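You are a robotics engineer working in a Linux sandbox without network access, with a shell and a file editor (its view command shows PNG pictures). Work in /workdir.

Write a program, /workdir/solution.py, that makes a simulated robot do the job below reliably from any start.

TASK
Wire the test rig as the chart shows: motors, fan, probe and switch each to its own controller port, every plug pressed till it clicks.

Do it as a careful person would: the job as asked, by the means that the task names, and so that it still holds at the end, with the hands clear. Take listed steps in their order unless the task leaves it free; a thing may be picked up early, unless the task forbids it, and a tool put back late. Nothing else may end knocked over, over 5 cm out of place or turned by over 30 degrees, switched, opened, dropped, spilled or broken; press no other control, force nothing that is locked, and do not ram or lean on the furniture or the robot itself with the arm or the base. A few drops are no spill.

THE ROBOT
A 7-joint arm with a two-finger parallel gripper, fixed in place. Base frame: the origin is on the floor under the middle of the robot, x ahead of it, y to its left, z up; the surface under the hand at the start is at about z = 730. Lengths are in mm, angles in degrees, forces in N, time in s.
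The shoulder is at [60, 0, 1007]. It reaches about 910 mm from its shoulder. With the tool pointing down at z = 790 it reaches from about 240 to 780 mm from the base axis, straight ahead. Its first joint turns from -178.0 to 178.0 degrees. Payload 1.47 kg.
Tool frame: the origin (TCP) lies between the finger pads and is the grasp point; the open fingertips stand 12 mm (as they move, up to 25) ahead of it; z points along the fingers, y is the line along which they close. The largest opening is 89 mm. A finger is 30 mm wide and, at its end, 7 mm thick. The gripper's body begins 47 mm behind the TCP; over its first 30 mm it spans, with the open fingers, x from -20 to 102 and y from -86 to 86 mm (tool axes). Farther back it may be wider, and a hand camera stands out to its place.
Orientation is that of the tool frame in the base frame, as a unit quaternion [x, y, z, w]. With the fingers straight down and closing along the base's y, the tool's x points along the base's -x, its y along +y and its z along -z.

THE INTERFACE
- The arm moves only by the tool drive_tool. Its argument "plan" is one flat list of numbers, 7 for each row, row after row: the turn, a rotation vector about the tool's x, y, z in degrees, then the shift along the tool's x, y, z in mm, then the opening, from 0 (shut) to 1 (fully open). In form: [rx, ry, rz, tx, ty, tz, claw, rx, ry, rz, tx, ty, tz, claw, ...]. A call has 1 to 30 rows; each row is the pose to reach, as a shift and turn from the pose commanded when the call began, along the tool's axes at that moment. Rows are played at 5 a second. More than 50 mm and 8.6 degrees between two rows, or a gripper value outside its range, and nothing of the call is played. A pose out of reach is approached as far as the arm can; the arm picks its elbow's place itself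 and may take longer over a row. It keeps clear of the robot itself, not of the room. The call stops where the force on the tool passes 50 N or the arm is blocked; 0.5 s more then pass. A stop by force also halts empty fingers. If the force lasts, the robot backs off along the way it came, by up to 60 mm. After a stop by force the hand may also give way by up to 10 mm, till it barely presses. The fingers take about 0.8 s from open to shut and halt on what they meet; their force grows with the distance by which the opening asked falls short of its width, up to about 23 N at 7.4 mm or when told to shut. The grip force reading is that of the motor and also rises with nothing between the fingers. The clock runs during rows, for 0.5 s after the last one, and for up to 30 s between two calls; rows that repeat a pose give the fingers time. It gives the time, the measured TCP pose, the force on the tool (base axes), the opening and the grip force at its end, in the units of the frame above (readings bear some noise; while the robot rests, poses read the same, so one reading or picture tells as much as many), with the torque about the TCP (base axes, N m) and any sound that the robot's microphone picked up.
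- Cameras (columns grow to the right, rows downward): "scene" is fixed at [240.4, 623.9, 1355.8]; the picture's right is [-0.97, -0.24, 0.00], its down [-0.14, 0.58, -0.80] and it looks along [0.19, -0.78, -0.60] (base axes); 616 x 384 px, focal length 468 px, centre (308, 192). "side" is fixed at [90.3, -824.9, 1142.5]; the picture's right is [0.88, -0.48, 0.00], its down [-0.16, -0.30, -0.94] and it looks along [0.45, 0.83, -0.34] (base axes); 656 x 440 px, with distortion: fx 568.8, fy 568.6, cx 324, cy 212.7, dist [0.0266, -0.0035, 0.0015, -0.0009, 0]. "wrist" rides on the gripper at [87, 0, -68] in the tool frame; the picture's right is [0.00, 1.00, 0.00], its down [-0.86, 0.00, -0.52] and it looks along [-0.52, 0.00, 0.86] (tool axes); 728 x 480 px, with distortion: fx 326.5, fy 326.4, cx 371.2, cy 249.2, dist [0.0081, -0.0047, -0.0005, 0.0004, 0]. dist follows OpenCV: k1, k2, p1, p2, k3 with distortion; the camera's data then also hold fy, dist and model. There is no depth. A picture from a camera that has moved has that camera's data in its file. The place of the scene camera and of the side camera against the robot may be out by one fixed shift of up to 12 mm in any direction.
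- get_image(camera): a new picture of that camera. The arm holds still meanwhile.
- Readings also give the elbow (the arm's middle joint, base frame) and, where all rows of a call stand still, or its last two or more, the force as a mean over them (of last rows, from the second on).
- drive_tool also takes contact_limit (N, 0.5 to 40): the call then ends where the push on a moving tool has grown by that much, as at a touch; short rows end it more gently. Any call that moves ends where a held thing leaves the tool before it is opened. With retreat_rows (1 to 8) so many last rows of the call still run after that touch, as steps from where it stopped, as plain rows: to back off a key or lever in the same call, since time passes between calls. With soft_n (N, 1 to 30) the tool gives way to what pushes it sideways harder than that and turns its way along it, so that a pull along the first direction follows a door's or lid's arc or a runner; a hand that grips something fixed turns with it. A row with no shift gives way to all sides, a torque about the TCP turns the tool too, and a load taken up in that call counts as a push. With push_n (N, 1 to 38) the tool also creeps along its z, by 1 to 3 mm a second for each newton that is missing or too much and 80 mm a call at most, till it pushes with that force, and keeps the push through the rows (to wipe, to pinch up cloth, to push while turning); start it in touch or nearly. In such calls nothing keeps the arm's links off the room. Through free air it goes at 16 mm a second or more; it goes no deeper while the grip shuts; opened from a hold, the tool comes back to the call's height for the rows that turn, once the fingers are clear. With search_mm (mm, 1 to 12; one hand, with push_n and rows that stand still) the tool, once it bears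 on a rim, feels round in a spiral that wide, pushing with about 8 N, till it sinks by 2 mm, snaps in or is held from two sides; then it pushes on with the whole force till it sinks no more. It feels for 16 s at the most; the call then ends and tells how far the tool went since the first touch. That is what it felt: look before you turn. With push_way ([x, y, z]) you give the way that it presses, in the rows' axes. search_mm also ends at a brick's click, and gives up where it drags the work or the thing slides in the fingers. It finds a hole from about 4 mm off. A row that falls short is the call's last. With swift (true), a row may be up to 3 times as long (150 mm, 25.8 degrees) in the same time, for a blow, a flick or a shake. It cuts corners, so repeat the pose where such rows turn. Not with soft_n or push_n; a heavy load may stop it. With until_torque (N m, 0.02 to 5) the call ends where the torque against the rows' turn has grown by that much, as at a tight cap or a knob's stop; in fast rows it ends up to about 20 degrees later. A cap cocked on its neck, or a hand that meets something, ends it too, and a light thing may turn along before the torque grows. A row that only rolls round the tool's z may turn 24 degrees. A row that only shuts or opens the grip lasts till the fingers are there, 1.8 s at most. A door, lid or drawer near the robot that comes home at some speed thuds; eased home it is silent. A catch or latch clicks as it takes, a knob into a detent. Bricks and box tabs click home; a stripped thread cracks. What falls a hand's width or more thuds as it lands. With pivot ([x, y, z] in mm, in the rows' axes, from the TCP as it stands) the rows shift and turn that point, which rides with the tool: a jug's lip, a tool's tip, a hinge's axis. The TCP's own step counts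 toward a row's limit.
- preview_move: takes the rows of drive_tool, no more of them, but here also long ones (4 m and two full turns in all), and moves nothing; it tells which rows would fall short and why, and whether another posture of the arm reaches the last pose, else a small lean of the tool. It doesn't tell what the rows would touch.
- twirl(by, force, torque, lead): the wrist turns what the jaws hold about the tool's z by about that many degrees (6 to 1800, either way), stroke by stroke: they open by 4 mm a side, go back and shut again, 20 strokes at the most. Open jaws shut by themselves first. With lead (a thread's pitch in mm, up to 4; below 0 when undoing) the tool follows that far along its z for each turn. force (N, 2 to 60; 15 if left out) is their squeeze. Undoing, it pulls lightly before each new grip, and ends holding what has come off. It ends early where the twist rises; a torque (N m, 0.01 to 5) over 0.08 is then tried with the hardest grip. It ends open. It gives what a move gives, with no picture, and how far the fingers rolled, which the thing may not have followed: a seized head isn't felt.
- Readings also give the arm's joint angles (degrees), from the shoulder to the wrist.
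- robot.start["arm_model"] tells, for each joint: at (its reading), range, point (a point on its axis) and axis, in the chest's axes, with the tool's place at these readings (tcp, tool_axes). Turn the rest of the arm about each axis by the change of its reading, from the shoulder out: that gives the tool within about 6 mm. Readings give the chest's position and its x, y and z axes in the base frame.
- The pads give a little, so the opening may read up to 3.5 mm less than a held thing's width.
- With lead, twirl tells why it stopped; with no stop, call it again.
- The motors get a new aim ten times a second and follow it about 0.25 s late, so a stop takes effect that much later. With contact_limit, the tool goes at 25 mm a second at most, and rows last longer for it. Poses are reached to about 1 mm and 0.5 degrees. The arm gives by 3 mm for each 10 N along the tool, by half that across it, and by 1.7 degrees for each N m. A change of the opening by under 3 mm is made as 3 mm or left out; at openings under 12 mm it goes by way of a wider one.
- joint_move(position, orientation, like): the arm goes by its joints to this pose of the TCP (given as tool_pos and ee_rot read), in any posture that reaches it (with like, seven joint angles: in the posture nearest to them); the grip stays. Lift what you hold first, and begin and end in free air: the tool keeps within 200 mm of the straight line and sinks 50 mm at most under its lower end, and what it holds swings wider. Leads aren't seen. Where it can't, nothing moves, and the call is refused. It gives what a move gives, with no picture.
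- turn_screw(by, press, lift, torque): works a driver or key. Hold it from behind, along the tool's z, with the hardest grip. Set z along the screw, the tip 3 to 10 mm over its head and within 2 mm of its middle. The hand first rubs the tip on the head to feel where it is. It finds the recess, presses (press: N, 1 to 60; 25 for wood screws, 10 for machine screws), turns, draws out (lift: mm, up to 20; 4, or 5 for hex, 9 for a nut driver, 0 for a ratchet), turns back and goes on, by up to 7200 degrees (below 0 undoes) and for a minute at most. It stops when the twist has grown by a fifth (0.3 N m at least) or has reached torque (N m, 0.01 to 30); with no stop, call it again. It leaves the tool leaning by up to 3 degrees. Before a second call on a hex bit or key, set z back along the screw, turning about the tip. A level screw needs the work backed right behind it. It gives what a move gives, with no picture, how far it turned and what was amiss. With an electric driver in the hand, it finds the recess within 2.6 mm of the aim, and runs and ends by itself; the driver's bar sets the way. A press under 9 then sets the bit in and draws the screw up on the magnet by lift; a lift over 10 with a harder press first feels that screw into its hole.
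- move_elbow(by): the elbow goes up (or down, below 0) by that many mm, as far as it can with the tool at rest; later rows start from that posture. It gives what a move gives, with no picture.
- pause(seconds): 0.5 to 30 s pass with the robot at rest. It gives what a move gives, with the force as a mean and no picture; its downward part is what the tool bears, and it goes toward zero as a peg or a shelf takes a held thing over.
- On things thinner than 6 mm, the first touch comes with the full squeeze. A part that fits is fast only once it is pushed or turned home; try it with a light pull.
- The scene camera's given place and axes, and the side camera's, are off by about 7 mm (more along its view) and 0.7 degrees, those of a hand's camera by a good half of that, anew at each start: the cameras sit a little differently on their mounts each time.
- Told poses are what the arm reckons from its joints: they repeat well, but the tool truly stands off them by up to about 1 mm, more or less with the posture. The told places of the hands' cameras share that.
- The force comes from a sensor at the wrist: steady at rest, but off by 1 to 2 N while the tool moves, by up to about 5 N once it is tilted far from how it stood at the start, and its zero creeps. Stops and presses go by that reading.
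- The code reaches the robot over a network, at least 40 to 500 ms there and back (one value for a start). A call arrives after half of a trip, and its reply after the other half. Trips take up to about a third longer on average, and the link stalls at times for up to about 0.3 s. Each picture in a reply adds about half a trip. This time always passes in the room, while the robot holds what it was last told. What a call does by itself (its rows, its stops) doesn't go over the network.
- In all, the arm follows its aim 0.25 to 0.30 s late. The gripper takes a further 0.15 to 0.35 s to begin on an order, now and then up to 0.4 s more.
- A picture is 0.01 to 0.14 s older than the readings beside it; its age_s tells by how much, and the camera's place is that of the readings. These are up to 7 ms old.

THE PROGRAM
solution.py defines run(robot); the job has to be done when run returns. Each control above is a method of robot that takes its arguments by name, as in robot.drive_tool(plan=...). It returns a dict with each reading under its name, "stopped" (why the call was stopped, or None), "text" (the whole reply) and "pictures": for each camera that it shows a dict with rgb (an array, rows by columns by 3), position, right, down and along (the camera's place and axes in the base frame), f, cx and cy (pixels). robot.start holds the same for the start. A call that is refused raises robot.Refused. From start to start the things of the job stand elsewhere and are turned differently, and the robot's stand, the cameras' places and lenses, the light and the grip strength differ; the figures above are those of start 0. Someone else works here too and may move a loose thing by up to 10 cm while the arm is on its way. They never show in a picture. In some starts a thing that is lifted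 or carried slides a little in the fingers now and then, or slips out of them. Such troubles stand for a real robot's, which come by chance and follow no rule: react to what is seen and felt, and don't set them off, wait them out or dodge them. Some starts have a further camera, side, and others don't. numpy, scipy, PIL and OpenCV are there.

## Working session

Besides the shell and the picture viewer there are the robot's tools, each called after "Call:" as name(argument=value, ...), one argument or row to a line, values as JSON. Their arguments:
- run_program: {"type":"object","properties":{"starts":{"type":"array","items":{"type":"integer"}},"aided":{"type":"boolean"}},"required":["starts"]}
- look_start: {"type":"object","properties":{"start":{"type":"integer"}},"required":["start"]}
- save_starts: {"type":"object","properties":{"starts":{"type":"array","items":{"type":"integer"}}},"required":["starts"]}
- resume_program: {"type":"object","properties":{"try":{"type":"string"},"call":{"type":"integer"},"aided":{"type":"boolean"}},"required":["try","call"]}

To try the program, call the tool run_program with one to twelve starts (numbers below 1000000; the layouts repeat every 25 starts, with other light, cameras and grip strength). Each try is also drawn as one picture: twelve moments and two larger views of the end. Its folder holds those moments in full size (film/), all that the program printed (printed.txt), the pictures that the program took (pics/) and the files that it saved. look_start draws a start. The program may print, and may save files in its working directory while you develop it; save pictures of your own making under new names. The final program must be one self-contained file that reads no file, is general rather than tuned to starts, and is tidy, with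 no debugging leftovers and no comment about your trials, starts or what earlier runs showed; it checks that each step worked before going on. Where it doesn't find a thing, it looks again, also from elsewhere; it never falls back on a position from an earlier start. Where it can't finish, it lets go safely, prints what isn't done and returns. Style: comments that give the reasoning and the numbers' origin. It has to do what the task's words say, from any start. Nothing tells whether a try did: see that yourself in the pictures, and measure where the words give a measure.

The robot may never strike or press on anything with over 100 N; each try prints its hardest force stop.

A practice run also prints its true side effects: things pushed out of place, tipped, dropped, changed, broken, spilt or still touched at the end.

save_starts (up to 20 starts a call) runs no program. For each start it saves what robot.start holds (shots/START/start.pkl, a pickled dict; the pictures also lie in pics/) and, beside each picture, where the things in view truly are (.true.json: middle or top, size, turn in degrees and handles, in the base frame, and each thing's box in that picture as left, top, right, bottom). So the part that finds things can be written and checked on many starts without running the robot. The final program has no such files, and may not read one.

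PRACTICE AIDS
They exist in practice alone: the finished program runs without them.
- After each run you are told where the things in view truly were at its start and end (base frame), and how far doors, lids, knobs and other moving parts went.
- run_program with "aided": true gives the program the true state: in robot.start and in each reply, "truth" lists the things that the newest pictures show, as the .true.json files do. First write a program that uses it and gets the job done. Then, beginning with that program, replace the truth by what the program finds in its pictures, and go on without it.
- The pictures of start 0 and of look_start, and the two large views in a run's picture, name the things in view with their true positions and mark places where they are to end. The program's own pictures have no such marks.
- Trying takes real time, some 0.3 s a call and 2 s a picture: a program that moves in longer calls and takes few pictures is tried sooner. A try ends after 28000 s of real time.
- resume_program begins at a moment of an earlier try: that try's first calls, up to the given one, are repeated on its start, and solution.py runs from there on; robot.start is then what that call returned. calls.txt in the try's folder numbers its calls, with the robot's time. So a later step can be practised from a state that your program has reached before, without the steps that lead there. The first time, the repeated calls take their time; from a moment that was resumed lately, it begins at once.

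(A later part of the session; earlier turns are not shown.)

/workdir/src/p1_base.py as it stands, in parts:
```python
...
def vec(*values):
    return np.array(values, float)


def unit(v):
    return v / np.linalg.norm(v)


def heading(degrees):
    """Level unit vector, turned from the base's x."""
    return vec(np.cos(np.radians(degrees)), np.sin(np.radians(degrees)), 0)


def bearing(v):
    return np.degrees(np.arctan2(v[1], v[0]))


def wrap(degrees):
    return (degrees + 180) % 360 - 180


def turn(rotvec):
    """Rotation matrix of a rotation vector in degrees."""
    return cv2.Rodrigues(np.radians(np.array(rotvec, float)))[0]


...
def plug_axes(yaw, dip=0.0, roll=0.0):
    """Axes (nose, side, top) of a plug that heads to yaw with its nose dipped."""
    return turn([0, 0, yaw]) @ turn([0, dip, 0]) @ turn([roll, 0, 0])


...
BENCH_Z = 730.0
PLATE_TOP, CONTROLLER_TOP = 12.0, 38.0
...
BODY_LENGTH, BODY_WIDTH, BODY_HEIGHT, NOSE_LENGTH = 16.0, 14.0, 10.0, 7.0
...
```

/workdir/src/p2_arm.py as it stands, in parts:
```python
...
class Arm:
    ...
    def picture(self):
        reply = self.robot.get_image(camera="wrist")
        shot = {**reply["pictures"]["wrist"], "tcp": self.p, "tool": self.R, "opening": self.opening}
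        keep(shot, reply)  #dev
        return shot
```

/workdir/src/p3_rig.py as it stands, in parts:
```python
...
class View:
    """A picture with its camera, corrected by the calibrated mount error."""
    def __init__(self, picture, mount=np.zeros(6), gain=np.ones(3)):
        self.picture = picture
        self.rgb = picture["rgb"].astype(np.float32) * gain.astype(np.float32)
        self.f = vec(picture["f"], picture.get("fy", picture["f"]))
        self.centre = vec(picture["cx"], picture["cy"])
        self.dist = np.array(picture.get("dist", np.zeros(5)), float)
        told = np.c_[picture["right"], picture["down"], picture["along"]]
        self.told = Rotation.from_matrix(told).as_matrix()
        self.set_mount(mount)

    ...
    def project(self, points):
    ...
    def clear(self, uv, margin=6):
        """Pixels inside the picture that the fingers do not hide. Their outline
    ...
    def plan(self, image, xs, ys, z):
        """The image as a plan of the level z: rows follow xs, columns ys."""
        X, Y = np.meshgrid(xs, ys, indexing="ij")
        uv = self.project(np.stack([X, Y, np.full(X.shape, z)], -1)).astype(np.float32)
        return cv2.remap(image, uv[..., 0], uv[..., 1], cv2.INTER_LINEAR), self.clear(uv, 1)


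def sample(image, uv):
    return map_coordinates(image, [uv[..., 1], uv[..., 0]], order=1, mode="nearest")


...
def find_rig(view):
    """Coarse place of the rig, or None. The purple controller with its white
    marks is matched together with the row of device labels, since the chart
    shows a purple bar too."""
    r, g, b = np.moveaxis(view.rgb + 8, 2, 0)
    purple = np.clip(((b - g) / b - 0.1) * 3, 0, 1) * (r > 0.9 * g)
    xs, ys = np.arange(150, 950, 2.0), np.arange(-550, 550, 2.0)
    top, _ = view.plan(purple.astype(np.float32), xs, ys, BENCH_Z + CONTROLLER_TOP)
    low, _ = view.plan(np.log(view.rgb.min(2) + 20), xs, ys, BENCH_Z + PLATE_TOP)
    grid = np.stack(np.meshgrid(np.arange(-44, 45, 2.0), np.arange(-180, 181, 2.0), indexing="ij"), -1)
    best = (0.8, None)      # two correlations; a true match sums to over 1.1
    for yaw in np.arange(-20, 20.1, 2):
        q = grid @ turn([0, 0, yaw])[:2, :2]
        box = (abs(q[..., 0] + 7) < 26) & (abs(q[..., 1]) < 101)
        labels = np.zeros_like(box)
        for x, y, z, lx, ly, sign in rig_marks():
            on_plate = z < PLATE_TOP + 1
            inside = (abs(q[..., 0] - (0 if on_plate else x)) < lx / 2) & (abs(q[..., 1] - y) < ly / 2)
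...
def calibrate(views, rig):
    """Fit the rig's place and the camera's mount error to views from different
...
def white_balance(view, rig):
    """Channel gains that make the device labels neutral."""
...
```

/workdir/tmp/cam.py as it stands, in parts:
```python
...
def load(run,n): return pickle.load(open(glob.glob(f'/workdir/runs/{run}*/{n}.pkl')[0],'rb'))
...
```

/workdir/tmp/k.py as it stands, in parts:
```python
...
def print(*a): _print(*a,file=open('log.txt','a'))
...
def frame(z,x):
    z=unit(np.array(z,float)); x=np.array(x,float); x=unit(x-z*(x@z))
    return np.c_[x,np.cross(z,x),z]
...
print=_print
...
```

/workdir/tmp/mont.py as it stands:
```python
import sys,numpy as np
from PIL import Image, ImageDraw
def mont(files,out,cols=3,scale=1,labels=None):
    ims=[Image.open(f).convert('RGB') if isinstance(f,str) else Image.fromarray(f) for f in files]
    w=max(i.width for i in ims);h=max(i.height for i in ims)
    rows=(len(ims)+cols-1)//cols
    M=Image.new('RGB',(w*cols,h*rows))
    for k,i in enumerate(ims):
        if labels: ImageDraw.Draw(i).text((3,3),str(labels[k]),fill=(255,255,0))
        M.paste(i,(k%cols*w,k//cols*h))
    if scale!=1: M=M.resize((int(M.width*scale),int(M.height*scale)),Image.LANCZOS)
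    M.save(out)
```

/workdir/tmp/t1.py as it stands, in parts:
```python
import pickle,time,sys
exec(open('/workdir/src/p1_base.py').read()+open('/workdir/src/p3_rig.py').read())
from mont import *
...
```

Call:
run_program(
  starts=[1,2,3,4,5,6,7,8,9,10,11,12],
  aided=true,
)

```text
start 1: the program ran to its end; ended at 26 s after 15 calls; force stops 0; side effects: none; picture: runs/014_start1/film.png
truly, at the start (base frame, mm): black motor lead middle [666.0, 197.0, 732.0]; motor lead plug middle [553.0, 203.0, 735.0], turned -81.0 degrees; motor lead plug middle [560.0, 159.0, 735.0], turned -81.0 degrees; red fan lead middle [384.0, -56.0, 732.0]; fan lead plug middle [369.0, 155.0, 735.0], turned -176.0 degrees; fan lead plug middle [398.0, -267.0, 735.0], turned 4.0 degrees; black motor lead middle [461.0, -134.0, 734.0]; motor lead plug middle [396.0, 68.0, 735.0], turned -162.0 degrees; motor lead plug middle [525.0, -335.0, 737.0], turned 19.0 degrees; blue probe lead middle [520.0, -81.0, 732.0]; probe lead plug middle [520.0, 131.0, 735.0], turned -180.0 degrees; probe lead plug middle [520.0, -292.0, 735.0], turned 0.0 degrees; black motor lead middle [680.0, -396.0, 732.0]; motor lead plug middle [594.0, -323.0, 735.0], turned -119.0 degrees; motor lead plug middle [572.0, -361.0, 735.0], turned -119.0 degrees; yellow switch lead middle [461.0, -45.0, 733.0]
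truly, at the end (base frame, mm): black motor lead middle [666.0, 197.0, 732.0]; motor lead plug middle [553.0, 203.0, 735.0], turned -81.0 degrees; motor lead plug middle [560.0, 159.0, 735.0], turned -81.0 degrees; red fan lead middle [384.0, -56.0, 732.0]; fan lead plug middle [369.0, 155.0, 735.0], turned -176.0 degrees; fan lead plug middle [398.0, -267.0, 735.0], turned 4.0 degrees; black motor lead middle [461.0, -134.0, 734.0]; motor lead plug middle [396.0, 68.0, 735.0], turned -162.0 degrees; motor lead plug middle [525.0, -335.0, 737.0], turned 19.0 degrees; blue probe lead middle [520.0, -81.0, 732.0]; probe lead plug middle [520.0, 131.0, 735.0], turned -180.0 degrees; probe lead plug middle [520.0, -292.0, 735.0], turned 0.0 degrees; black motor lead middle [680.0, -396.0, 732.0]; motor lead plug middle [594.0, -323.0, 735.0], turned -119.0 degrees; motor lead plug middle [572.0, -361.0, 735.0], turned -119.0 degrees; yellow switch lead middle [461.0, -45.0, 733.0]
[314. 292. 730.  -2.]
[320.2 275.8 717.4   0. ] [2.27, -10.97, 6.39, -1.15, -1.46, -0.78] inf [1.0299999713897705, 0.9900000095367432, 0.9800000190734863]

start 2: the program ran to its end; ended at 29 s after 17 calls; force stops 0; side effects: none; picture: runs/014_start2/film.png
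truly, at the start (base frame, mm): black motor lead middle [786.0, 298.0, 732.0]; motor lead plug middle [678.0, 335.0, 735.0], turned -98.0 degrees; motor lead plug middle [673.0, 292.0, 735.0], turned -98.0 degrees; red fan lead middle [366.0, 23.0, 732.0]; fan lead plug middle [367.0, 235.0, 735.0], turned 180.0 degrees; fan lead plug middle [365.0, -188.0, 735.0], turned 0.0 degrees; black motor lead middle [485.0, 23.0, 733.0]; motor lead plug middle [443.0, 230.0, 735.0], turned -171.0 degrees; motor lead plug middle [528.0, -184.0, 735.0], turned 12.0 degrees; blue probe lead middle [497.0, 142.0, 732.0]; probe lead plug middle [463.0, 348.0, 735.0], turned -176.0 degrees; probe lead plug middle [503.0, -63.0, 735.0], turned -14.0 degrees; black motor lead middle [752.0, -156.0, 732.0]; motor lead plug middle [652.0, -129.0, 735.0], turned -98.0 degrees; motor lead plug middle [646.0, -173.0, 735.0], turned -98.0 degrees; yellow switch lead middle [473.0, 162.0, 733.0]
truly, at the end (base frame, mm): black motor lead middle [786.0, 298.0, 732.0]; motor lead plug middle [678.0, 335.0, 735.0], turned -98.0 degrees; motor lead plug middle [673.0, 292.0, 735.0], turned -98.0 degrees; red fan lead middle [366.0, 23.0, 732.0]; fan lead plug middle [367.0, 235.0, 735.0], turned 180.0 degrees; fan lead plug middle [365.0, -188.0, 735.0], turned 0.0 degrees; black motor lead middle [485.0, 23.0, 733.0]; motor lead plug middle [443.0, 230.0, 735.0], turned -171.0 degrees; motor lead plug middle [528.0, -184.0, 735.0], turned 12.0 degrees; blue probe lead middle [497.0, 142.0, 732.0]; probe lead plug middle [463.0, 348.0, 735.0], turned -176.0 degrees; probe lead plug middle [503.0, -63.0, 735.0], turned -14.0 degrees; black motor lead middle [752.0, -156.0, 732.0]; motor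 lead plug middle [652.0, -129.0, 735.0], turned -98.0 degrees; motor lead plug middle [646.0, -173.0, 735.0], turned -98.0 degrees; yellow switch lead middle [473.0, 162.0, 733.0]
[602.  82. 730.   0.]
[599.4  84.9 727.9  -0.1] [-6.5, 0.22, 3.31, -0.03, 0.52, 0.21] 0.1691641578101721 [0.949999988079071, 1.0, 1.059999942779541]

start 3: the program ran to its end; ended at 28 s after 17 calls; force stops 0; side effects: none; picture: runs/014_start3/film.png
truly, at the start (base frame, mm): black motor lead middle [645.0, 229.0, 732.0]; motor lead plug middle [533.0, 244.0, 735.0], turned -86.0 degrees; motor lead plug middle [536.0, 200.0, 735.0], turned -86.0 degrees; red fan lead middle [288.0, -21.0, 732.0]; fan lead plug middle [287.0, 191.0, 735.0], turned -180.0 degrees; fan lead plug middle [290.0, -232.0, 735.0], turned 0.0 degrees; black motor lead middle [372.0, -76.0, 733.0]; motor lead plug middle [351.0, 134.0, 735.0], turned -163.0 degrees; motor lead plug middle [380.0, -287.0, 735.0], turned 3.0 degrees; blue probe lead middle [417.0, -55.0, 732.0]; probe lead plug middle [410.0, 156.0, 735.0], turned -178.0 degrees; probe lead plug middle [424.0, -267.0, 735.0], turned 2.0 degrees; black motor lead middle [612.0, -239.0, 732.0]; motor lead plug middle [499.0, -232.0, 735.0], turned -82.0 degrees; motor lead plug middle [505.0, -276.0, 735.0], turned -82.0 degrees; yellow switch lead middle [371.0, 14.0, 734.0]
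truly, at the end (base frame, mm): black motor lead middle [645.0, 229.0, 732.0]; motor lead plug middle [533.0, 244.0, 735.0], turned -86.0 degrees; motor lead plug middle [536.0, 200.0, 735.0], turned -86.0 degrees; red fan lead middle [288.0, -21.0, 732.0]; fan lead plug middle [287.0, 191.0, 735.0], turned -180.0 degrees; fan lead plug middle [290.0, -232.0, 735.0], turned 0.0 degrees; black motor lead middle [372.0, -76.0, 733.0]; motor lead plug middle [351.0, 134.0, 735.0], turned -163.0 degrees; motor lead plug middle [380.0, -287.0, 735.0], turned 3.0 degrees; blue probe lead middle [417.0, -55.0, 732.0]; probe lead plug middle [410.0, 156.0, 735.0], turned -178.0 degrees; probe lead plug middle [424.0, -267.0, 735.0], turned 2.0 degrees; black motor lead middle [612.0, -239.0, 732.0]; motor lead plug middle [499.0, -232.0, 735.0], turned -82.0 degrees; motor lead plug middle [505.0, -276.0, 735.0], turned -82.0 degrees; yellow switch lead middle [371.0, 14.0, 734.0]
[500. -12. 730.   0.]
[498.4 -14.7 730.2   0. ] [0.65, 0.85, -6.56, -0.28, 0.25, -0.3] 0.10152789735311538 [1.0199999809265137, 0.9900000095367432, 0.9800000190734863]

start 4: the program ran to its end; ended at 31 s after 17 calls; force stops 0; side effects: none; picture: runs/014_start4/film.png
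truly, at the start (base frame, mm): black motor lead middle [632.0, 277.0, 732.0]; motor lead plug middle [522.0, 305.0, 735.0], turned -93.0 degrees; motor lead plug middle [520.0, 261.0, 735.0], turned -93.0 degrees; red fan lead middle [335.0, -12.0, 732.0]; fan lead plug middle [332.0, 200.0, 735.0], turned -179.0 degrees; fan lead plug middle [339.0, -223.0, 735.0], turned 1.0 degrees; black motor lead middle [383.0, 10.0, 732.0]; motor lead plug middle [384.0, 221.0, 735.0], turned 180.0 degrees; motor lead plug middle [382.0, -202.0, 735.0], turned 0.0 degrees; blue probe lead middle [440.0, -16.0, 732.0]; probe lead plug middle [462.0, 195.0, 735.0], turned 174.0 degrees; probe lead plug middle [418.0, -226.0, 735.0], turned -6.0 degrees; black motor lead middle [621.0, -215.0, 732.0]; motor lead plug middle [510.0, -193.0, 735.0], turned -90.0 degrees; motor lead plug middle [510.0, -237.0, 735.0], turned -90.0 degrees; yellow switch lead middle [416.0, 67.0, 732.0]
truly, at the end (base frame, mm): black motor lead middle [632.0, 277.0, 732.0]; motor lead plug middle [522.0, 305.0, 735.0], turned -93.0 degrees; motor lead plug middle [520.0, 261.0, 735.0], turned -93.0 degrees; red fan lead middle [335.0, -12.0, 732.0]; fan lead plug middle [332.0, 200.0, 735.0], turned -179.0 degrees; fan lead plug middle [339.0, -223.0, 735.0], turned 1.0 degrees; black motor lead middle [383.0, 10.0, 732.0]; motor lead plug middle [384.0, 221.0, 735.0], turned 180.0 degrees; motor lead plug middle [382.0, -202.0, 735.0], turned 0.0 degrees; blue probe lead middle [440.0, -16.0, 732.0]; probe lead plug middle [462.0, 195.0, 735.0], turned 174.0 degrees; probe lead plug middle [418.0, -226.0, 735.0], turned -6.0 degrees; black motor lead middle [621.0, -215.0, 732.0]; motor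 lead plug middle [510.0, -193.0, 735.0], turned -90.0 degrees; motor lead plug middle [510.0, -237.0, 735.0], turned -90.0 degrees; yellow switch lead middle [416.0, 67.0, 732.0]
[550.  36. 730.   0.]
[548.3  35.  729.2   0.1] [1.57, -0.97, 1.81, -0.23, -0.3, -0.05] 0.14416909060132407 [0.9900000095367432, 0.9900000095367432, 1.0299999713897705]

start 5: the program crashed; ended at 14 s after 7 calls; force stops 0; side effects: none; picture: runs/014_start5/film.png
truly, at the start (base frame, mm): black motor lead middle [694.0, 296.0, 732.0]; motor lead plug middle [596.0, 344.0, 735.0], turned -113.0 degrees; motor lead plug middle [579.0, 303.0, 735.0], turned -113.0 degrees; red fan lead middle [382.0, 69.0, 732.0]; fan lead plug middle [382.0, 281.0, 735.0], turned -180.0 degrees; fan lead plug middle [383.0, -142.0, 735.0], turned 0.0 degrees; black motor lead middle [451.0, -10.0, 732.0]; motor lead plug middle [417.0, 198.0, 735.0], turned -170.0 degrees; motor lead plug middle [487.0, -218.0, 735.0], turned 10.0 degrees; blue probe lead middle [510.0, 44.0, 732.0]; probe lead plug middle [504.0, 255.0, 735.0], turned -178.0 degrees; probe lead plug middle [517.0, -168.0, 735.0], turned 2.0 degrees; black motor lead middle [679.0, -217.0, 732.0]; motor lead plug middle [600.0, -136.0, 735.0], turned -124.0 degrees; motor lead plug middle [575.0, -172.0, 735.0], turned -124.0 degrees; yellow switch lead middle [446.0, 129.0, 734.0]
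truly, at the end (base frame, mm): black motor lead middle [694.0, 296.0, 732.0]; motor lead plug middle [596.0, 344.0, 735.0], turned -113.0 degrees; motor lead plug middle [579.0, 303.0, 735.0], turned -113.0 degrees; red fan lead middle [382.0, 69.0, 732.0]; fan lead plug middle [382.0, 281.0, 735.0], turned -180.0 degrees; fan lead plug middle [383.0, -142.0, 735.0], turned 0.0 degrees; black motor lead middle [452.0, -10.0, 732.0]; motor lead plug middle [417.0, 198.0, 735.0], turned -170.0 degrees; motor lead plug middle [487.0, -218.0, 735.0], turned 10.0 degrees; blue probe lead middle [510.0, 44.0, 732.0]; probe lead plug middle [504.0, 255.0, 735.0], turned -178.0 degrees; probe lead plug middle [517.0, -168.0, 735.0], turned 2.0 degrees; black motor lead middle [679.0, -217.0, 732.0]; motor lead plug middle [600.0, -136.0, 735.0], turned -124.0 degrees; motor lead plug middle [575.0, -172.0, 735.0], turned -124.0 degrees; yellow switch lead middle [446.0, 128.0, 733.0]
[844. 210. 730.  10.]
Traceback (most recent call last):
  File "solution.py", line 464, in run
    print(rig.pose, mount.round(2).tolist(), e, white_balance(views[0], rig).round(2).tolist())
                                                ~~~~~~~~~~~~~^^^^^^^^^^^^^^^
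  File "solution.py", line 436, in white_balance
    white = np.median(rgb[rgb.sum(1) >= np.percentile(rgb.sum(1), 60)], 0)
                                        ~~~~~~~~~~~~~^^^^^^^^^^^^^^^^
IndexError: index -1 is out of bounds for axis 0 with size 0

start 6: the program ran to its end; ended at 30 s after 17 calls; force stops 0; side effects: none; picture: runs/014_start6/film.png
truly, at the start (base frame, mm): black motor lead middle [699.0, 249.0, 732.0]; motor lead plug middle [589.0, 276.0, 735.0], turned -93.0 degrees; motor lead plug middle [587.0, 232.0, 735.0], turned -93.0 degrees; red fan lead middle [417.0, 95.0, 733.0]; fan lead plug middle [417.0, 306.0, 735.0], turned 180.0 degrees; fan lead plug middle [413.0, -116.0, 735.0], turned -4.0 degrees; black motor lead middle [421.0, 4.0, 735.0]; motor lead plug middle [426.0, 214.0, 742.0], turned 175.0 degrees; motor lead plug middle [436.0, -207.0, 735.0], turned 6.0 degrees; blue probe lead middle [516.0, -30.0, 732.0]; probe lead plug middle [505.0, 181.0, 735.0], turned -177.0 degrees; probe lead plug middle [527.0, -242.0, 735.0], turned 3.0 degrees; black motor lead middle [772.0, -283.0, 732.0]; motor lead plug middle [684.0, -212.0, 735.0], turned -117.0 degrees; motor lead plug middle [664.0, -251.0, 735.0], turned -117.0 degrees; yellow switch lead middle [432.0, 84.0, 733.0]
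truly, at the end (base frame, mm): black motor lead middle [699.0, 249.0, 732.0]; motor lead plug middle [589.0, 276.0, 735.0], turned -93.0 degrees; motor lead plug middle [587.0, 232.0, 735.0], turned -93.0 degrees; red fan lead middle [417.0, 95.0, 733.0]; fan lead plug middle [417.0, 306.0, 735.0], turned 179.0 degrees; fan lead plug middle [413.0, -116.0, 735.0], turned -4.0 degrees; black motor lead middle [420.0, 4.0, 734.0]; motor lead plug middle [422.0, 214.0, 736.0], turned 175.0 degrees; motor lead plug middle [435.0, -207.0, 735.0], turned 6.0 degrees; blue probe lead middle [516.0, -30.0, 732.0]; probe lead plug middle [505.0, 181.0, 735.0], turned -177.0 degrees; probe lead plug middle [527.0, -242.0, 735.0], turned 3.0 degrees; black motor lead middle [772.0, -283.0, 732.0]; motor lead plug middle [684.0, -212.0, 735.0], turned -117.0 degrees; motor lead plug middle [664.0, -251.0, 735.0], turned -117.0 degrees; yellow switch lead middle [433.0, 84.0, 733.0]
[602.  36. 730.   0.]
[598.   35.3 731.1  -0.1] [1.86, 2.01, 1.49, -0.12, -0.32, 0.17] 0.10026030386236547 [0.9399999976158142, 1.0099999904632568, 1.0700000524520874]

start 7: the program ran to its end; ended at 32 s after 17 calls; force stops 0; side effects: none; picture: runs/014_start7/film.png
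truly, at the start (base frame, mm): black motor lead middle [647.0, 229.0, 732.0]; motor lead plug middle [536.0, 253.0, 735.0], turned -91.0 degrees; motor lead plug middle [536.0, 209.0, 735.0], turned -91.0 degrees; red fan lead middle [330.0, 35.0, 732.0]; fan lead plug middle [327.0, 246.0, 735.0], turned -179.0 degrees; fan lead plug middle [333.0, -177.0, 735.0], turned 1.0 degrees; black motor lead middle [421.0, -121.0, 733.0]; motor lead plug middle [373.0, 85.0, 735.0], turned -166.0 degrees; motor lead plug middle [477.0, -324.0, 735.0], turned 16.0 degrees; blue probe lead middle [444.0, -82.0, 732.0]; probe lead plug middle [460.0, 129.0, 735.0], turned 179.0 degrees; probe lead plug middle [415.0, -291.0, 735.0], turned -5.0 degrees; black motor lead middle [659.0, -227.0, 732.0]; motor lead plug middle [544.0, -245.0, 735.0], turned -62.0 degrees; motor lead plug middle [565.0, -284.0, 735.0], turned -62.0 degrees; yellow switch lead middle [445.0, -68.0, 733.0]
truly, at the end (base frame, mm): black motor lead middle [647.0, 229.0, 732.0]; motor lead plug middle [536.0, 253.0, 735.0], turned -91.0 degrees; motor lead plug middle [536.0, 209.0, 735.0], turned -91.0 degrees; red fan lead middle [330.0, 35.0, 732.0]; fan lead plug middle [327.0, 246.0, 735.0], turned -179.0 degrees; fan lead plug middle [333.0, -177.0, 735.0], turned 1.0 degrees; black motor lead middle [421.0, -121.0, 733.0]; motor lead plug middle [373.0, 85.0, 735.0], turned -166.0 degrees; motor lead plug middle [477.0, -324.0, 735.0], turned 16.0 degrees; blue probe lead middle [444.0, -82.0, 732.0]; probe lead plug middle [460.0, 129.0, 735.0], turned 179.0 degrees; probe lead plug middle [415.0, -291.0, 735.0], turned -5.0 degrees; black motor lead middle [659.0, -227.0, 732.0];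 motor lead plug middle [544.0, -245.0, 735.0], turned -62.0 degrees; motor lead plug middle [565.0, -284.0, 735.0], turned -62.0 degrees; yellow switch lead middle [445.0, -68.0, 733.0]
[550. -16. 730.   0.]
[548.2 -14.3 729.1   0. ] [-2.13, 0.33, -1.83, -0.3, 0.09, -0.08] 0.09827131411465524 [0.9900000095367432, 1.0099999904632568, 1.0099999904632568]

start 8: the program ran to its end; ended at 23 s after 15 calls; force stops 0; side effects: none; picture: runs/014_start8/film.png
truly, at the start (base frame, mm): black motor lead middle [652.0, 152.0, 732.0]; motor lead plug middle [541.0, 175.0, 735.0], turned -91.0 degrees; motor lead plug middle [540.0, 131.0, 735.0], turned -91.0 degrees; red fan lead middle [358.0, -174.0, 734.0]; fan lead plug middle [414.0, 4.0, 738.0], turned 131.0 degrees; fan lead plug middle [377.0, -377.0, 735.0], turned 2.0 degrees; black motor lead middle [310.0, -7.0, 733.0]; motor lead plug middle [294.0, 203.0, 735.0], turned -178.0 degrees; motor lead plug middle [302.0, -214.0, 735.0], turned -13.0 degrees; blue probe lead middle [413.0, -24.0, 732.0]; probe lead plug middle [414.0, 188.0, 735.0], turned 180.0 degrees; probe lead plug middle [412.0, -235.0, 735.0], turned 0.0 degrees; black motor lead middle [636.0, -337.0, 732.0]; motor lead plug middle [523.0, -326.0, 735.0], turned -84.0 degrees; motor lead plug middle [528.0, -370.0, 735.0], turned -84.0 degrees; yellow switch lead middle [356.0, -128.0, 733.0]
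truly, at the end (base frame, mm): black motor lead middle [652.0, 152.0, 732.0]; motor lead plug middle [541.0, 175.0, 735.0], turned -91.0 degrees; motor lead plug middle [540.0, 131.0, 735.0], turned -91.0 degrees; red fan lead middle [358.0, -174.0, 734.0]; fan lead plug middle [414.0, 4.0, 738.0], turned 131.0 degrees; fan lead plug middle [377.0, -377.0, 735.0], turned 2.0 degrees; black motor lead middle [310.0, -7.0, 733.0]; motor lead plug middle [294.0, 203.0, 735.0], turned -178.0 degrees; motor lead plug middle [302.0, -214.0, 735.0], turned -13.0 degrees; blue probe lead middle [413.0, -24.0, 732.0]; probe lead plug middle [414.0, 188.0, 735.0], turned 180.0 degrees; probe lead plug middle [412.0, -235.0, 735.0], turned 0.0 degrees; black motor lead middle [636.0, -337.0, 732.0]; motor lead plug middle [523.0, -326.0, 735.0], turned -84.0 degrees; motor lead plug middle [528.0, -370.0, 735.0], turned -84.0 degrees; yellow switch lead middle [356.0, -128.0, 733.0]
[496. -64. 730.   0.]
[497.6 -63.9 730.7  -0. ] [0.28, -1.61, -1.97, -0.07, -0.2, 0.42] 0.3512266408597645 [0.9399999976158142, 1.0, 1.0700000524520874]

start 9: the program ran to its end; ended at 17 s after 9 calls; force stops 0; side effects: none; picture: runs/014_start9/film.png
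truly, at the start (base frame, mm): black motor lead middle [750.0, 236.0, 732.0]; motor lead plug middle [637.0, 241.0, 735.0], turned -81.0 degrees; motor lead plug middle [643.0, 197.0, 735.0], turned -81.0 degrees; red fan lead middle [392.0, 43.0, 732.0]; fan lead plug middle [387.0, 255.0, 735.0], turned -179.0 degrees; fan lead plug middle [396.0, -168.0, 735.0], turned 1.0 degrees; black motor lead middle [435.0, -111.0, 732.0]; motor lead plug middle [416.0, 100.0, 735.0], turned -175.0 degrees; motor lead plug middle [453.0, -322.0, 735.0], turned 5.0 degrees; blue probe lead middle [523.0, 21.0, 732.0]; probe lead plug middle [528.0, 233.0, 735.0], turned 179.0 degrees; probe lead plug middle [518.0, -190.0, 735.0], turned -1.0 degrees; black motor lead middle [734.0, -224.0, 732.0]; motor lead plug middle [619.0, -240.0, 735.0], turned -62.0 degrees; motor lead plug middle [640.0, -279.0, 735.0], turned -62.0 degrees; yellow switch lead middle [476.0, -1.0, 732.0]
truly, at the end (base frame, mm): black motor lead middle [750.0, 236.0, 732.0]; motor lead plug middle [637.0, 241.0, 735.0], turned -81.0 degrees; motor lead plug middle [643.0, 197.0, 735.0], turned -81.0 degrees; red fan lead middle [392.0, 43.0, 732.0]; fan lead plug middle [387.0, 255.0, 735.0], turned -179.0 degrees; fan lead plug middle [396.0, -168.0, 735.0], turned 1.0 degrees; black motor lead middle [435.0, -111.0, 732.0]; motor lead plug middle [416.0, 100.0, 735.0], turned -175.0 degrees; motor lead plug middle [453.0, -322.0, 735.0], turned 5.0 degrees; blue probe lead middle [523.0, 21.0, 732.0]; probe lead plug middle [528.0, 233.0, 735.0], turned 179.0 degrees; probe lead plug middle [518.0, -190.0, 735.0], turned -1.0 degrees; black motor lead middle [734.0, -224.0, 732.0]; motor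 lead plug middle [619.0, -240.0, 735.0], turned -62.0 degrees; motor lead plug middle [640.0, -279.0, 735.0], turned -62.0 degrees; yellow switch lead middle [476.0, -1.0, 732.0]
[754.  64. 730.  18.]
[755.8  59.4 739.2  16.8] [-0.03, -0.19, 1.46, 1.39, 0.05, 1.06] inf [0.8100000023841858, 0.9900000095367432, 1.3200000524520874]

start 10: the program ran to its end; ended at 30 s after 17 calls; force stops 0; side effects: none; picture: runs/014_start10/film.png
truly, at the start (base frame, mm): black motor lead middle [644.0, 297.0, 732.0]; motor lead plug middle [545.0, 345.0, 735.0], turned -110.0 degrees; motor lead plug middle [529.0, 304.0, 735.0], turned -110.0 degrees; red fan lead middle [405.0, 17.0, 732.0]; fan lead plug middle [378.0, 227.0, 735.0], turned -169.0 degrees; fan lead plug middle [417.0, -194.0, 735.0], turned 2.0 degrees; black motor lead middle [368.0, 56.0, 732.0]; motor lead plug middle [363.0, 268.0, 735.0], turned -179.0 degrees; motor lead plug middle [372.0, -155.0, 735.0], turned 1.0 degrees; blue probe lead middle [453.0, 31.0, 732.0]; probe lead plug middle [456.0, 242.0, 735.0], turned 179.0 degrees; probe lead plug middle [450.0, -181.0, 735.0], turned -1.0 degrees; black motor lead middle [619.0, -220.0, 732.0]; motor lead plug middle [533.0, -147.0, 735.0], turned -119.0 degrees; motor lead plug middle [512.0, -186.0, 735.0], turned -119.0 degrees; yellow switch lead middle [421.0, 96.0, 732.0]
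truly, at the end (base frame, mm): black motor lead middle [644.0, 297.0, 732.0]; motor lead plug middle [545.0, 345.0, 735.0], turned -110.0 degrees; motor lead plug middle [529.0, 304.0, 735.0], turned -110.0 degrees; red fan lead middle [405.0, 17.0, 732.0]; fan lead plug middle [378.0, 227.0, 735.0], turned -169.0 degrees; fan lead plug middle [417.0, -194.0, 735.0], turned 2.0 degrees; black motor lead middle [368.0, 56.0, 732.0]; motor lead plug middle [363.0, 268.0, 735.0], turned -179.0 degrees; motor lead plug middle [372.0, -155.0, 735.0], turned 1.0 degrees; blue probe lead middle [453.0, 31.0, 732.0]; probe lead plug middle [456.0, 242.0, 735.0], turned 179.0 degrees; probe lead plug middle [450.0, -181.0, 735.0], turned -1.0 degrees; black motor lead middle [619.0, -220.0, 732.0]; motor lead plug middle [533.0, -147.0, 735.0], turned -119.0 degrees; motor lead plug middle [512.0, -186.0, 735.0], turned -119.0 degrees; yellow switch lead middle [421.0, 96.0, 732.0]
[548.  86. 730.   0.]
[548.5  84.5 732.6  -0.1] [0.72, 0.12, -4.41, -0.16, 0.0, 0.19] 0.11220475507604057 [0.9900000095367432, 1.0, 1.0199999809265137]

start 11: the program ran to its end; ended at 27 s after 17 calls; force stops 0; side effects: none; picture: runs/014_start11/film.png
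truly, at the start (base frame, mm): black motor lead middle [572.0, 252.0, 732.0]; motor lead plug middle [469.0, 300.0, 735.0], turned -103.0 degrees; motor lead plug middle [459.0, 257.0, 735.0], turned -103.0 degrees; red fan lead middle [353.0, -65.0, 732.0]; fan lead plug middle [344.0, 147.0, 735.0], turned -175.0 degrees; fan lead plug middle [356.0, -276.0, 735.0], turned 1.0 degrees; black motor lead middle [304.0, 66.0, 732.0]; motor lead plug middle [287.0, 278.0, 735.0], turned -175.0 degrees; motor lead plug middle [327.0, -145.0, 735.0], turned 8.0 degrees; blue probe lead middle [420.0, 19.0, 732.0]; probe lead plug middle [420.0, 231.0, 735.0], turned -180.0 degrees; probe lead plug middle [420.0, -192.0, 735.0], turned 0.0 degrees; black motor lead middle [706.0, -201.0, 732.0]; motor lead plug middle [603.0, -168.0, 735.0], turned -95.0 degrees; motor lead plug middle [599.0, -211.0, 735.0], turned -95.0 degrees; yellow switch lead middle [330.0, -18.0, 735.0]
truly, at the end (base frame, mm): black motor lead middle [572.0, 252.0, 732.0]; motor lead plug middle [469.0, 300.0, 735.0], turned -103.0 degrees; motor lead plug middle [459.0, 257.0, 735.0], turned -103.0 degrees; red fan lead middle [353.0, -65.0, 732.0]; fan lead plug middle [344.0, 147.0, 735.0], turned -175.0 degrees; fan lead plug middle [356.0, -276.0, 735.0], turned 1.0 degrees; black motor lead middle [304.0, 66.0, 732.0]; motor lead plug middle [287.0, 278.0, 735.0], turned -175.0 degrees; motor lead plug middle [327.0, -145.0, 735.0], turned 8.0 degrees; blue probe lead middle [420.0, 19.0, 732.0]; probe lead plug middle [420.0, 231.0, 735.0], turned -180.0 degrees; probe lead plug middle [420.0, -192.0, 735.0], turned 0.0 degrees; black motor lead middle [706.0, -201.0, 732.0];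 motor lead plug middle [603.0, -168.0, 735.0], turned -95.0 degrees; motor lead plug middle [599.0, -211.0, 735.0], turned -95.0 degrees; yellow switch lead middle [330.0, -18.0, 735.0]
[498.  36. 730.   0.]
[497.4  34.6 729.3   0.1] [1.21, -0.31, 5.68, -0.02, 0.2, -0.13] 0.24885391295665227 [0.9800000190734863, 1.0099999904632568, 1.0099999904632568]

start 12: the program ran to its end; ended at 29 s after 17 calls; force stops 0; side effects: none; picture: runs/014_start12/film.png
truly, at the start (base frame, mm): black motor lead middle [744.0, 237.0, 732.0]; motor lead plug middle [641.0, 279.0, 735.0], turned -107.0 degrees; motor lead plug middle [629.0, 237.0, 735.0], turned -107.0 degrees; red fan lead middle [367.0, -41.0, 733.0]; fan lead plug middle [416.0, 152.0, 735.0], turned 144.0 degrees; fan lead plug middle [376.0, -249.0, 735.0], turned 3.0 degrees; black motor lead middle [351.0, 84.0, 733.0]; motor lead plug middle [336.0, 295.0, 735.0], turned -174.0 degrees; motor lead plug middle [347.0, -126.0, 735.0], turned -6.0 degrees; blue probe lead middle [468.0, 30.0, 732.0]; probe lead plug middle [478.0, 241.0, 735.0], turned 177.0 degrees; probe lead plug middle [458.0, -182.0, 735.0], turned -3.0 degrees; black motor lead middle [682.0, -227.0, 732.0]; motor lead plug middle [583.0, -170.0, 735.0], turned -109.0 degrees; motor lead plug middle [569.0, -212.0, 735.0], turned -109.0 degrees; yellow switch lead middle [440.0, -24.0, 732.0]
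truly, at the end (base frame, mm): black motor lead middle [744.0, 237.0, 732.0]; motor lead plug middle [641.0, 279.0, 735.0], turned -107.0 degrees; motor lead plug middle [629.0, 237.0, 735.0], turned -107.0 degrees; red fan lead middle [367.0, -41.0, 733.0]; fan lead plug middle [416.0, 152.0, 735.0], turned 144.0 degrees; fan lead plug middle [376.0, -249.0, 735.0], turned 3.0 degrees; black motor lead middle [351.0, 84.0, 733.0]; motor lead plug middle [336.0, 295.0, 735.0], turned -174.0 degrees; motor lead plug middle [347.0, -126.0, 735.0], turned -6.0 degrees; blue probe lead middle [468.0, 30.0, 732.0]; probe lead plug middle [478.0, 241.0, 735.0], turned 177.0 degrees; probe lead plug middle [458.0, -182.0, 735.0], turned -3.0 degrees; black motor lead middle [682.0, -227.0, 732.0]; motor lead plug middle [583.0, -170.0, 735.0], turned -109.0 degrees; motor lead plug middle [569.0, -212.0, 735.0], turned -109.0 degrees; yellow switch lead middle [440.0, -24.0, 732.0]
[550.  36. 730.   0.]
[548.7  34.7 729.8  -0. ] [2.67, 1.1, -0.25, -0.12, -0.33, 0.09] 0.12529621032536725 [0.9900000095367432, 1.0099999904632568, 1.0]
```

```bash
cd /workdir/tmp && cat > dv.py <<'EOF'
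import glob,pickle,time,sys,os
exec(''.join(open(p).read() for p in sorted(glob.glob('/workdir/src/p[0-9]*.py'))))
from mont import *
np.set_printoptions(suppress=True,linewidth=200,precision=1)
def log(*a): pass
def shot(run,start,n): return pickle.load(open(f'/workdir/runs/{run:03d}_start{start}/v{n:03d}.pkl','rb'))
EOF
python -c "
from dv import *
mont([shot(14,s,1)['rgb'] for s in (1,5,9,8)]+[shot(14,3,n)['rgb'] for n in range(1,9)],'a.png',3,scale=.75)"; grep -E 'want|lowest|refused' ../runs/014_start8/log.txt ../runs/014_start2/log.txt | cut -d: -f2 | cut -c1-120
```

```text
want [ 461.8   10.  1047.4] [array([ 34.3, -33.9, -26.8, 136.9, -21.2,  56.4,  18.3])]
lowest 1021.3764484366872 nearest 461.860705720771
want [535.1 -77.6 941.3] [array([ 91.6, -41.9, -87.4, 114.5, -39.5,  71.2, -61.1])]
lowest 941.2906494970122 nearest 461.74230271223496
want [535.8 -62.5 941.8] [array([  98.4,  -58.6,  -79.8,  112.5,  -57.4,   86.6, -117.3])]
lowest 941.0935019278395 nearest 537.1181783610713
want [535.1 -49.6 941.3] [array([ 50.8,   3.8, -55.7, 119.2,  -2.1,  57.4,  76.3])]
lowest 941.290649497012 nearest 521.4286152806509
want [ 500.9 -273.4 1012.3] [array([ 60.2, -45.6, -76.9, 115.6, -43.9,  62. ,  -2.8])]
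lowest 941.1150919024859 nearest 537.5766520694646
want [ 497.8  106.6 1012.3] [array([ 60.8, -24.2, -40.4, 132.7, -28.7,  51. ,  35.9])]
lowest 1011.7014246153369 nearest 509.0780247765214
want [287.8  64.9 942.3] None
want [ 290.4 -255.1  942.3] [array([ 12.8, -67.4, -60.1, 150.7, -49.2,  65.1, -13.6])]
lowest 942.321172580315 nearest 386.56374818376736
want [ 461.8   10.  1047.4] [array([-33.1, -34.5,  28.4, 136.9,  21.4,  56.4, -15.6])]
lowest 1047.38311795612 nearest 380.71213488808746
want [638.3  65.7 942.2] [array([-22.5,  24.9,  33.2,  93. ,  -9.5,  64.4, -68. ])]
lowest 942.2029150799758 nearest 461.92861281629126
want [639.   80.7 942.7] [array([ -36.7,   37.3,   60.4,   88.7,  -33.3,   73.6, -121.8])]
lowest 931.3449235974056 nearest 638.3978015571508
want [638.3  93.6 942.2] [array([ 41.2,  28.2, -38.1,  89.9,  13. ,  67.5,  81.6])]
lowest 858.9117943244255 nearest 618.4124898236821
want [ 602.5 -130.3 1013.2] [array([ 87.2, -38.6, -85.3, 109.7, -44.6,  59.1,  15.1])]
lowest 942.5494476731553 nearest 604.0370293302354
want [ 602.3  249.7 1013.2] [array([ 70.7,  15.3, -48.2, 101.8,   4.4,  50.5,  23. ])]
lowest 1012.4096941977513 nearest 614.6310864255258
want [392.  209.5 943.2] [array([ 77.3, -29.5, -37.9, 147. , -41.1,  49.2,  66.4])]
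lowest 943.2334381632797 nearest 444.4649219173803
want [ 392.2 -110.5  943.2] [array([ 41.9, -65.5, -56.2, 153.7, -57. ,  63.7,  22.2])]
lowest 943.2334381632797 nearest 407.4306529371602
```

View /workdir/tmp/a.png

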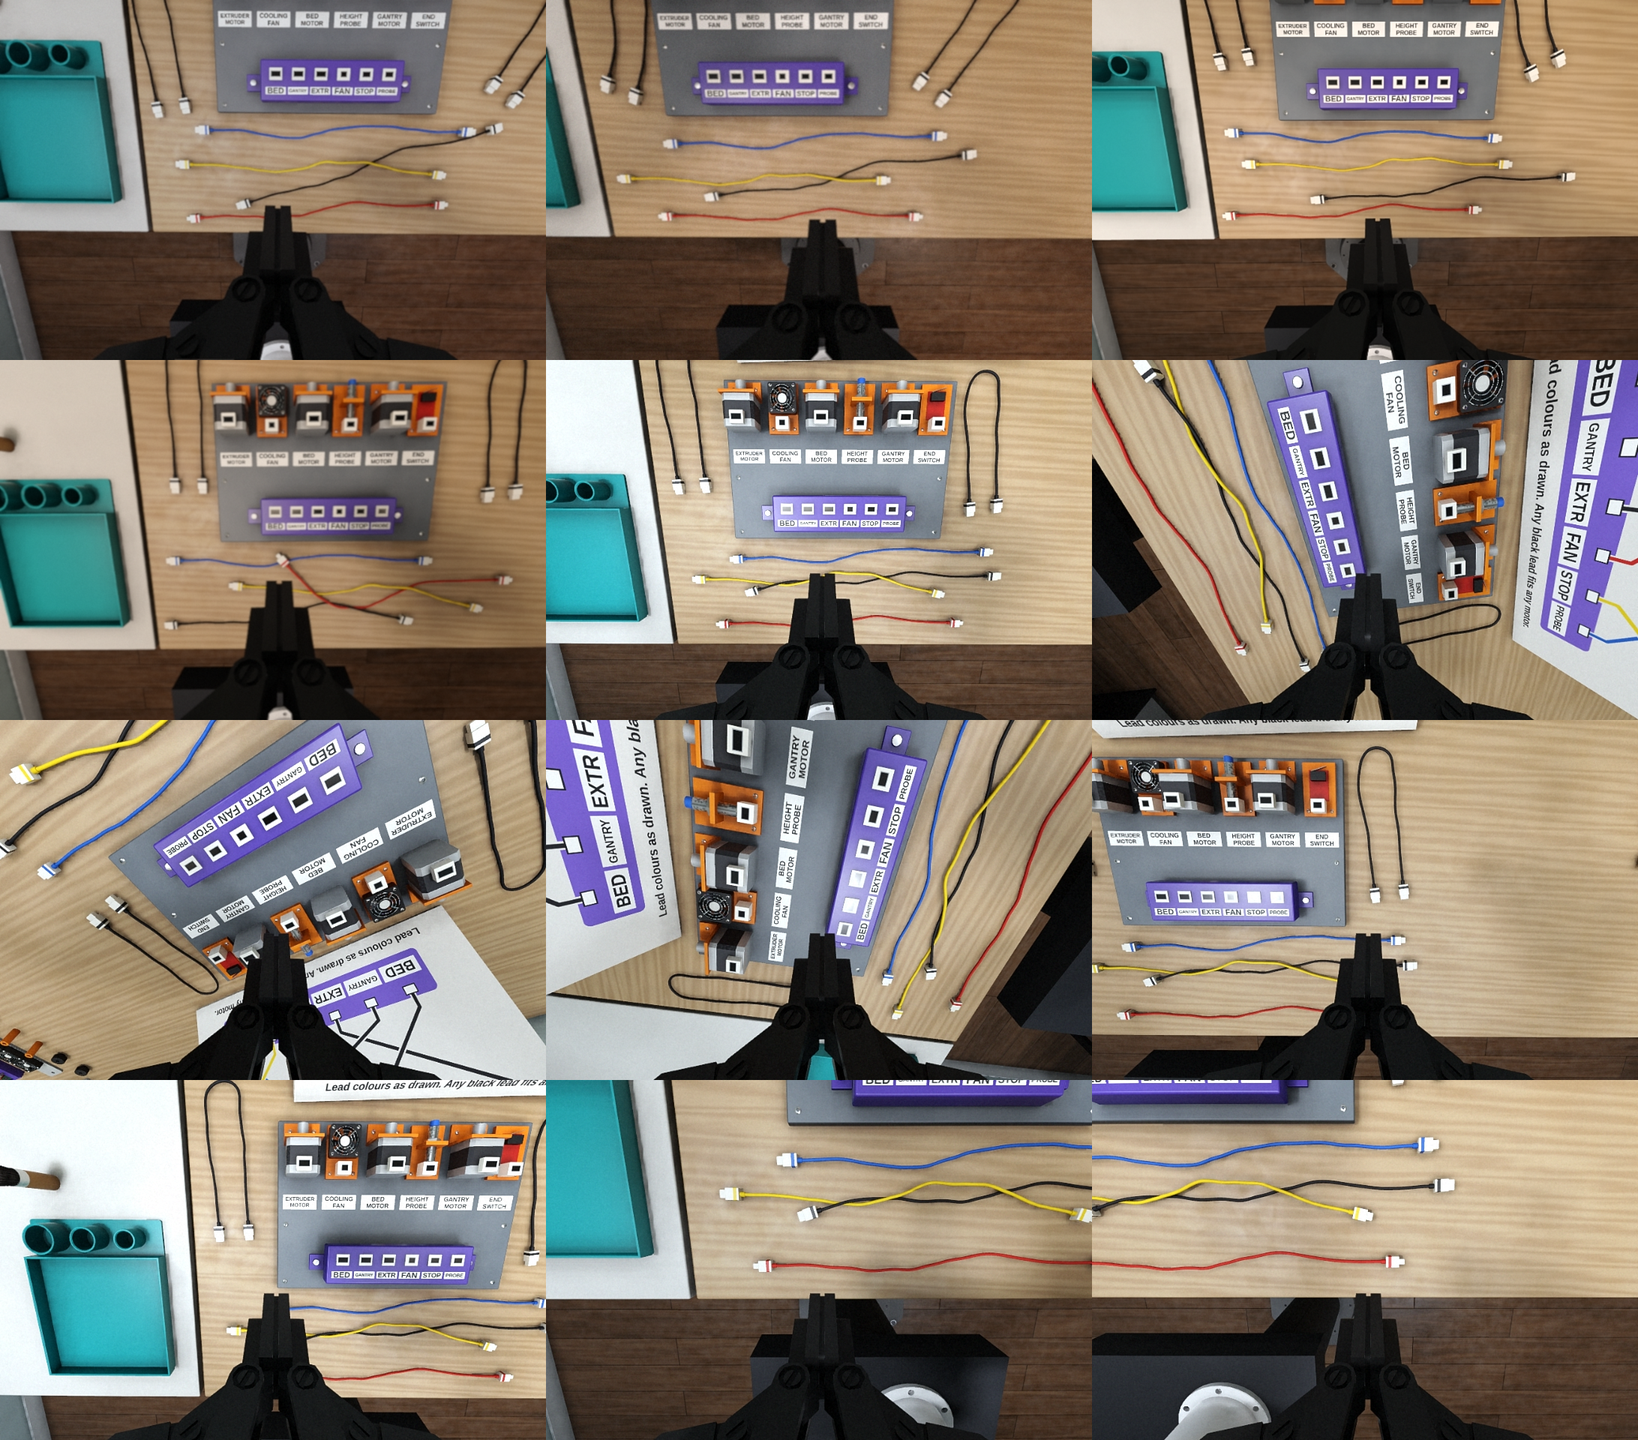

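```bash
cd /workdir && python - <<'EOF'
s=open('/workdir/src/p3_rig.py').read()
s=s.replace('''        return cv2.remap(image, uv[..., 0], uv[..., 1], cv2.INTER_LINEAR), self.clear(uv, 1)
''','''        plan = cv2.remap(image, uv[..., 0], uv[..., 1], cv2.INTER_LINEAR, borderMode=cv2.BORDER_REPLICATE)
        return plan, self.clear(uv, 1)
''')
s=s.replace('''        self.f = vec(picture["f"]''','''        # Only white is light in all three channels; the log cancels shadows.
        self.light = np.log(self.rgb.min(2) + 20)
        self.f = vec(picture["f"]''')
s=s.replace('''    top, _ = view.plan(purple.astype(np.float32), xs, ys, BENCH_Z + CONTROLLER_TOP)
    low, _ = view.plan(np.log(view.rgb.min(2) + 20), xs, ys, BENCH_Z + PLATE_TOP)
''','''    top, seen = view.plan(purple.astype(np.float32), xs, ys, BENCH_Z + CONTROLLER_TOP)
    low, _ = view.plan(view.light, xs, ys, BENCH_Z + PLATE_TOP)
    # A trace of texture keeps blank areas from correlating with anything.
    noise = np.random.default_rng(0).normal(0, 0.05, top.shape).astype(np.float32)
    top, low = top * seen + noise, low + noise
''')
open('/workdir/src/p3_rig.py','w').write(s)
EOF
cat > src/p4_plug.py <<'EOF'


# ---------------------------------------------------------------- the plugs

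# How much a band darkens red, green and blue against the white body.
BAND_DARKENING = {"black": vec(1, 1, 1), "red": vec(0.25, 1, 1),
                  "blue": vec(1, 0.7, 0.2), "yellow": vec(0.05, 0.2, 1)}

# Spots on and around a plug seen from above: x and y in the plug frame.
SPOTS = {
    "front": [(-6, -4), (-6, 0), (-6, 4), (-3, -4), (-3, 0), (-3, 4), (2, 0)],
    "band": [(-11.5, -4), (-11.5, 0), (-11.5, 4)],
    "back": [(-15, -4), (-15, 4)],
    "left": [(-6, 10), (-2, 10), (4, 9)],
    "right": [(-6, -10), (-2, -10), (4, -9)],
    "ahead": [(10.5, -2), (10.5, 2)],
    "cable": [(-20, 0), (-24, 0), (-28, 0)],
    "flanks": [(-25, -6), (-25, 6), (-29, -6), (-29, 6)],
}
BELOW_TOP = {"cable": 4.5, "flanks": 4.5}


def likeness(light):
    """How much mean lightness at the SPOTS looks like a plug, from 0 to 1: a white
    head that stands out all round, a dark band, white again, then a cable."""
    terms = [(light["front"] - light["band"]) / 0.4,
             (light["back"] - light["band"] + 0.08) / 0.25,
             (light["flanks"] - light["cable"]) / 0.35]
    terms += [(light["front"] - light[side] + 0.05) / 0.3 for side in ("left", "right", "ahead")]
    terms = np.clip(terms, 0.02, 1)
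    return np.sqrt(terms[:3].prod(0) * terms[3:].mean(0) * np.sqrt(terms[3:].min(0)))


class Plug:
    """A plug's colour, shoulder point and axes."""

    def __init__(self, colour, p, axes):
        self.colour, self.p, self.axes = colour, p, axes
        self.yaw = bearing(axes[:, 0])
        self.middle = self.point(-BODY_LENGTH / 2, 0, 0)

    def point(self, *local):
        return self.p + self.axes @ vec(*local)

    def moved(self, x):
        """Shifted by x[:3] and turned by x[3:], in its own axes."""
        return Plug(self.colour, self.p + self.axes @ x[:3], self.axes @ turn(x[3:]))


def spot_pixels(view, tops, yaw, part):
    """Pixels of one part's spots, for plugs whose shoulders' top edges are at tops."""
    spots = np.array([(x, y, -BELOW_TOP.get(part, 0)) for x, y in SPOTS[part]], float)
    return view.project(tops[..., None, :] + spots @ plug_axes(yaw).T)


def likeness_at(view, tops, yaw):
    """Likeness of level plugs at these places, and whether the view shows them."""
    pixels = {part: spot_pixels(view, tops, yaw, part) for part in SPOTS}
    seen = view.clear(np.concatenate(list(pixels.values()), -2), 1).all(-1)
    return likeness({part: sample(view.light, uv).mean(-1) for part, uv in pixels.items()}), seen


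def band_colour(views, top, yaw):
    darkening = np.zeros(3)
    for view in views:
        front, band = (np.array([sample(view.rgb[..., c], spot_pixels(view, top, yaw, part)).mean()
                                 for c in range(3)]) for part in ("front", "band"))
        darkening += 1 - band / (front + 1)
    return max(BAND_DARKENING, key=lambda colour: darkening @ unit(BAND_DARKENING[colour]))


def spot_plugs(view, xs, ys, z, least=0.4):
    """Likely level plugs on a plan of the level z with 1 mm cells: likeness, top, yaw."""
    plans = {}
    for below in (0, 4.5):
        plan, seen = view.plan(view.light, xs, ys, z - below)
        plans[below] = cv2.GaussianBlur(plan, (0, 0), 0.7).ravel()
    top = plans[0].reshape(seen.shape)
    seen[:32] = seen[-32:] = seen[:, :32] = seen[:, -32:] = False
    seen = cv2.erode(seen.astype(np.uint8), np.ones((9, 9))) > 0
    cells = np.flatnonzero(seen & (top > cv2.blur(top, (35, 35)) + 0.1))
    best, best_yaw = np.zeros(top.size, np.float32), np.zeros(top.size)
    for yaw in range(0, 360, 10):
        light = {}
        for part, spots in SPOTS.items():
            steps = np.round(np.array(spots) @ plug_axes(yaw)[:2, :2].T).astype(int) @ (len(ys), 1)
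            light[part] = sum(plans[BELOW_TOP.get(part, 0)][cells + step] for step in steps) / len(steps)
        score = likeness(light)
        better = score > best[cells]
        best[cells[better]], best_yaw[cells[better]] = score[better], yaw
    best = cv2.GaussianBlur(best.reshape(top.shape), (0, 0), 0.6)
    peaks = np.argwhere((best > least) & (best == cv2.dilate(best, np.ones((11, 11)))))
    return [(best[i, j], vec(xs[i], ys[j], z), best_yaw[i * len(ys) + j]) for i, j in peaks]
EOF
cd tmp && cat > t2.py <<'EOF'
from dv import *
for s in (1,5,9,2,8):
    v=View(shot(14,s,1)); r=find_rig(v); print(s,r and r.pose,end=' ')
print()
pos=[];neg=[];cal={}
for s in (2,3,4,6,7,8,10,11,12):
    n=len(glob.glob(f'../runs/014_start{s}/v*.pkl'))
    sh=[shot(14,s,k) for k in range(1,n+1)]
    V=[View(x) for x in sh]; rig=find_rig(V[0]); rig,m,e=calibrate(V[1:],rig); g=white_balance(V[1],rig); cal[s]=(rig.pose,m,g)
    T={tuple(t['centre']):t for x in sh for t in x['truth'] if t['name'].endswith('plug')}
    t0=time.time()
    for k in range(4,n):
        v=View(sh[k],m,g)
        for sc,top,yaw in spot_plugs(v,rig.origin[0]+np.arange(-330,240.),rig.origin[1]+np.arange(-480,400.),rig.origin[2]+10,0.3):
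            col=band_colour([v],top,yaw)
            d=[(np.linalg.norm(top[:2]-7.5*heading(yaw)[:2]-c[:2]),t) for c,t in T.items()]; d,t=min(d,key=lambda a:a[0])
            c=view_uv=v.project(top).astype(int); crop=cv2.getRectSubPix(sh[k]['rgb'],(60,60),tuple(map(float,c)))
            if d<6 and abs(wrap(yaw-t['yaw']+90))<25: pos.append((sc,col,t['name'][:3],crop))
            else: neg.append((sc,col,s,crop))
pickle.dump(cal,open('cal14.pkl','wb'))
print(time.time()-t0,len(pos),np.percentile([p[0] for p in pos],[0,2,5,10,50]).round(2).tolist(),{(p[1],p[2]) for p in pos})
neg.sort(key=lambda a:-a[0]);pos.sort(key=lambda a:a[0])
ny=[a for a in neg if a[1]!='yellow'];y=[a for a in neg if a[1]=='yellow']
L=pos[:12]+ny[:24]+y[-12:]
print(len(ny),len(y))
mont([cv2.resize(a[3],None,fx=2,fy=2) for a in L],'a.png',12,labels=['%.2f %s'%a[:2] for a in L])
EOF
python t2.py
```

```text
1 [602. -64. 730.   0.] 5 [602.  88. 730.   0.] 9 [594. -16. 730.   0.] 2 [602.  82. 730.   0.] 8 [496. -64. 730.   0.] 
2.1217758655548096 157 [0.75, 0.92, 0.96, 0.98, 1.0] {('red', 'fan'), ('black', 'mot'), ('blue', 'pro')}
2633 401
```

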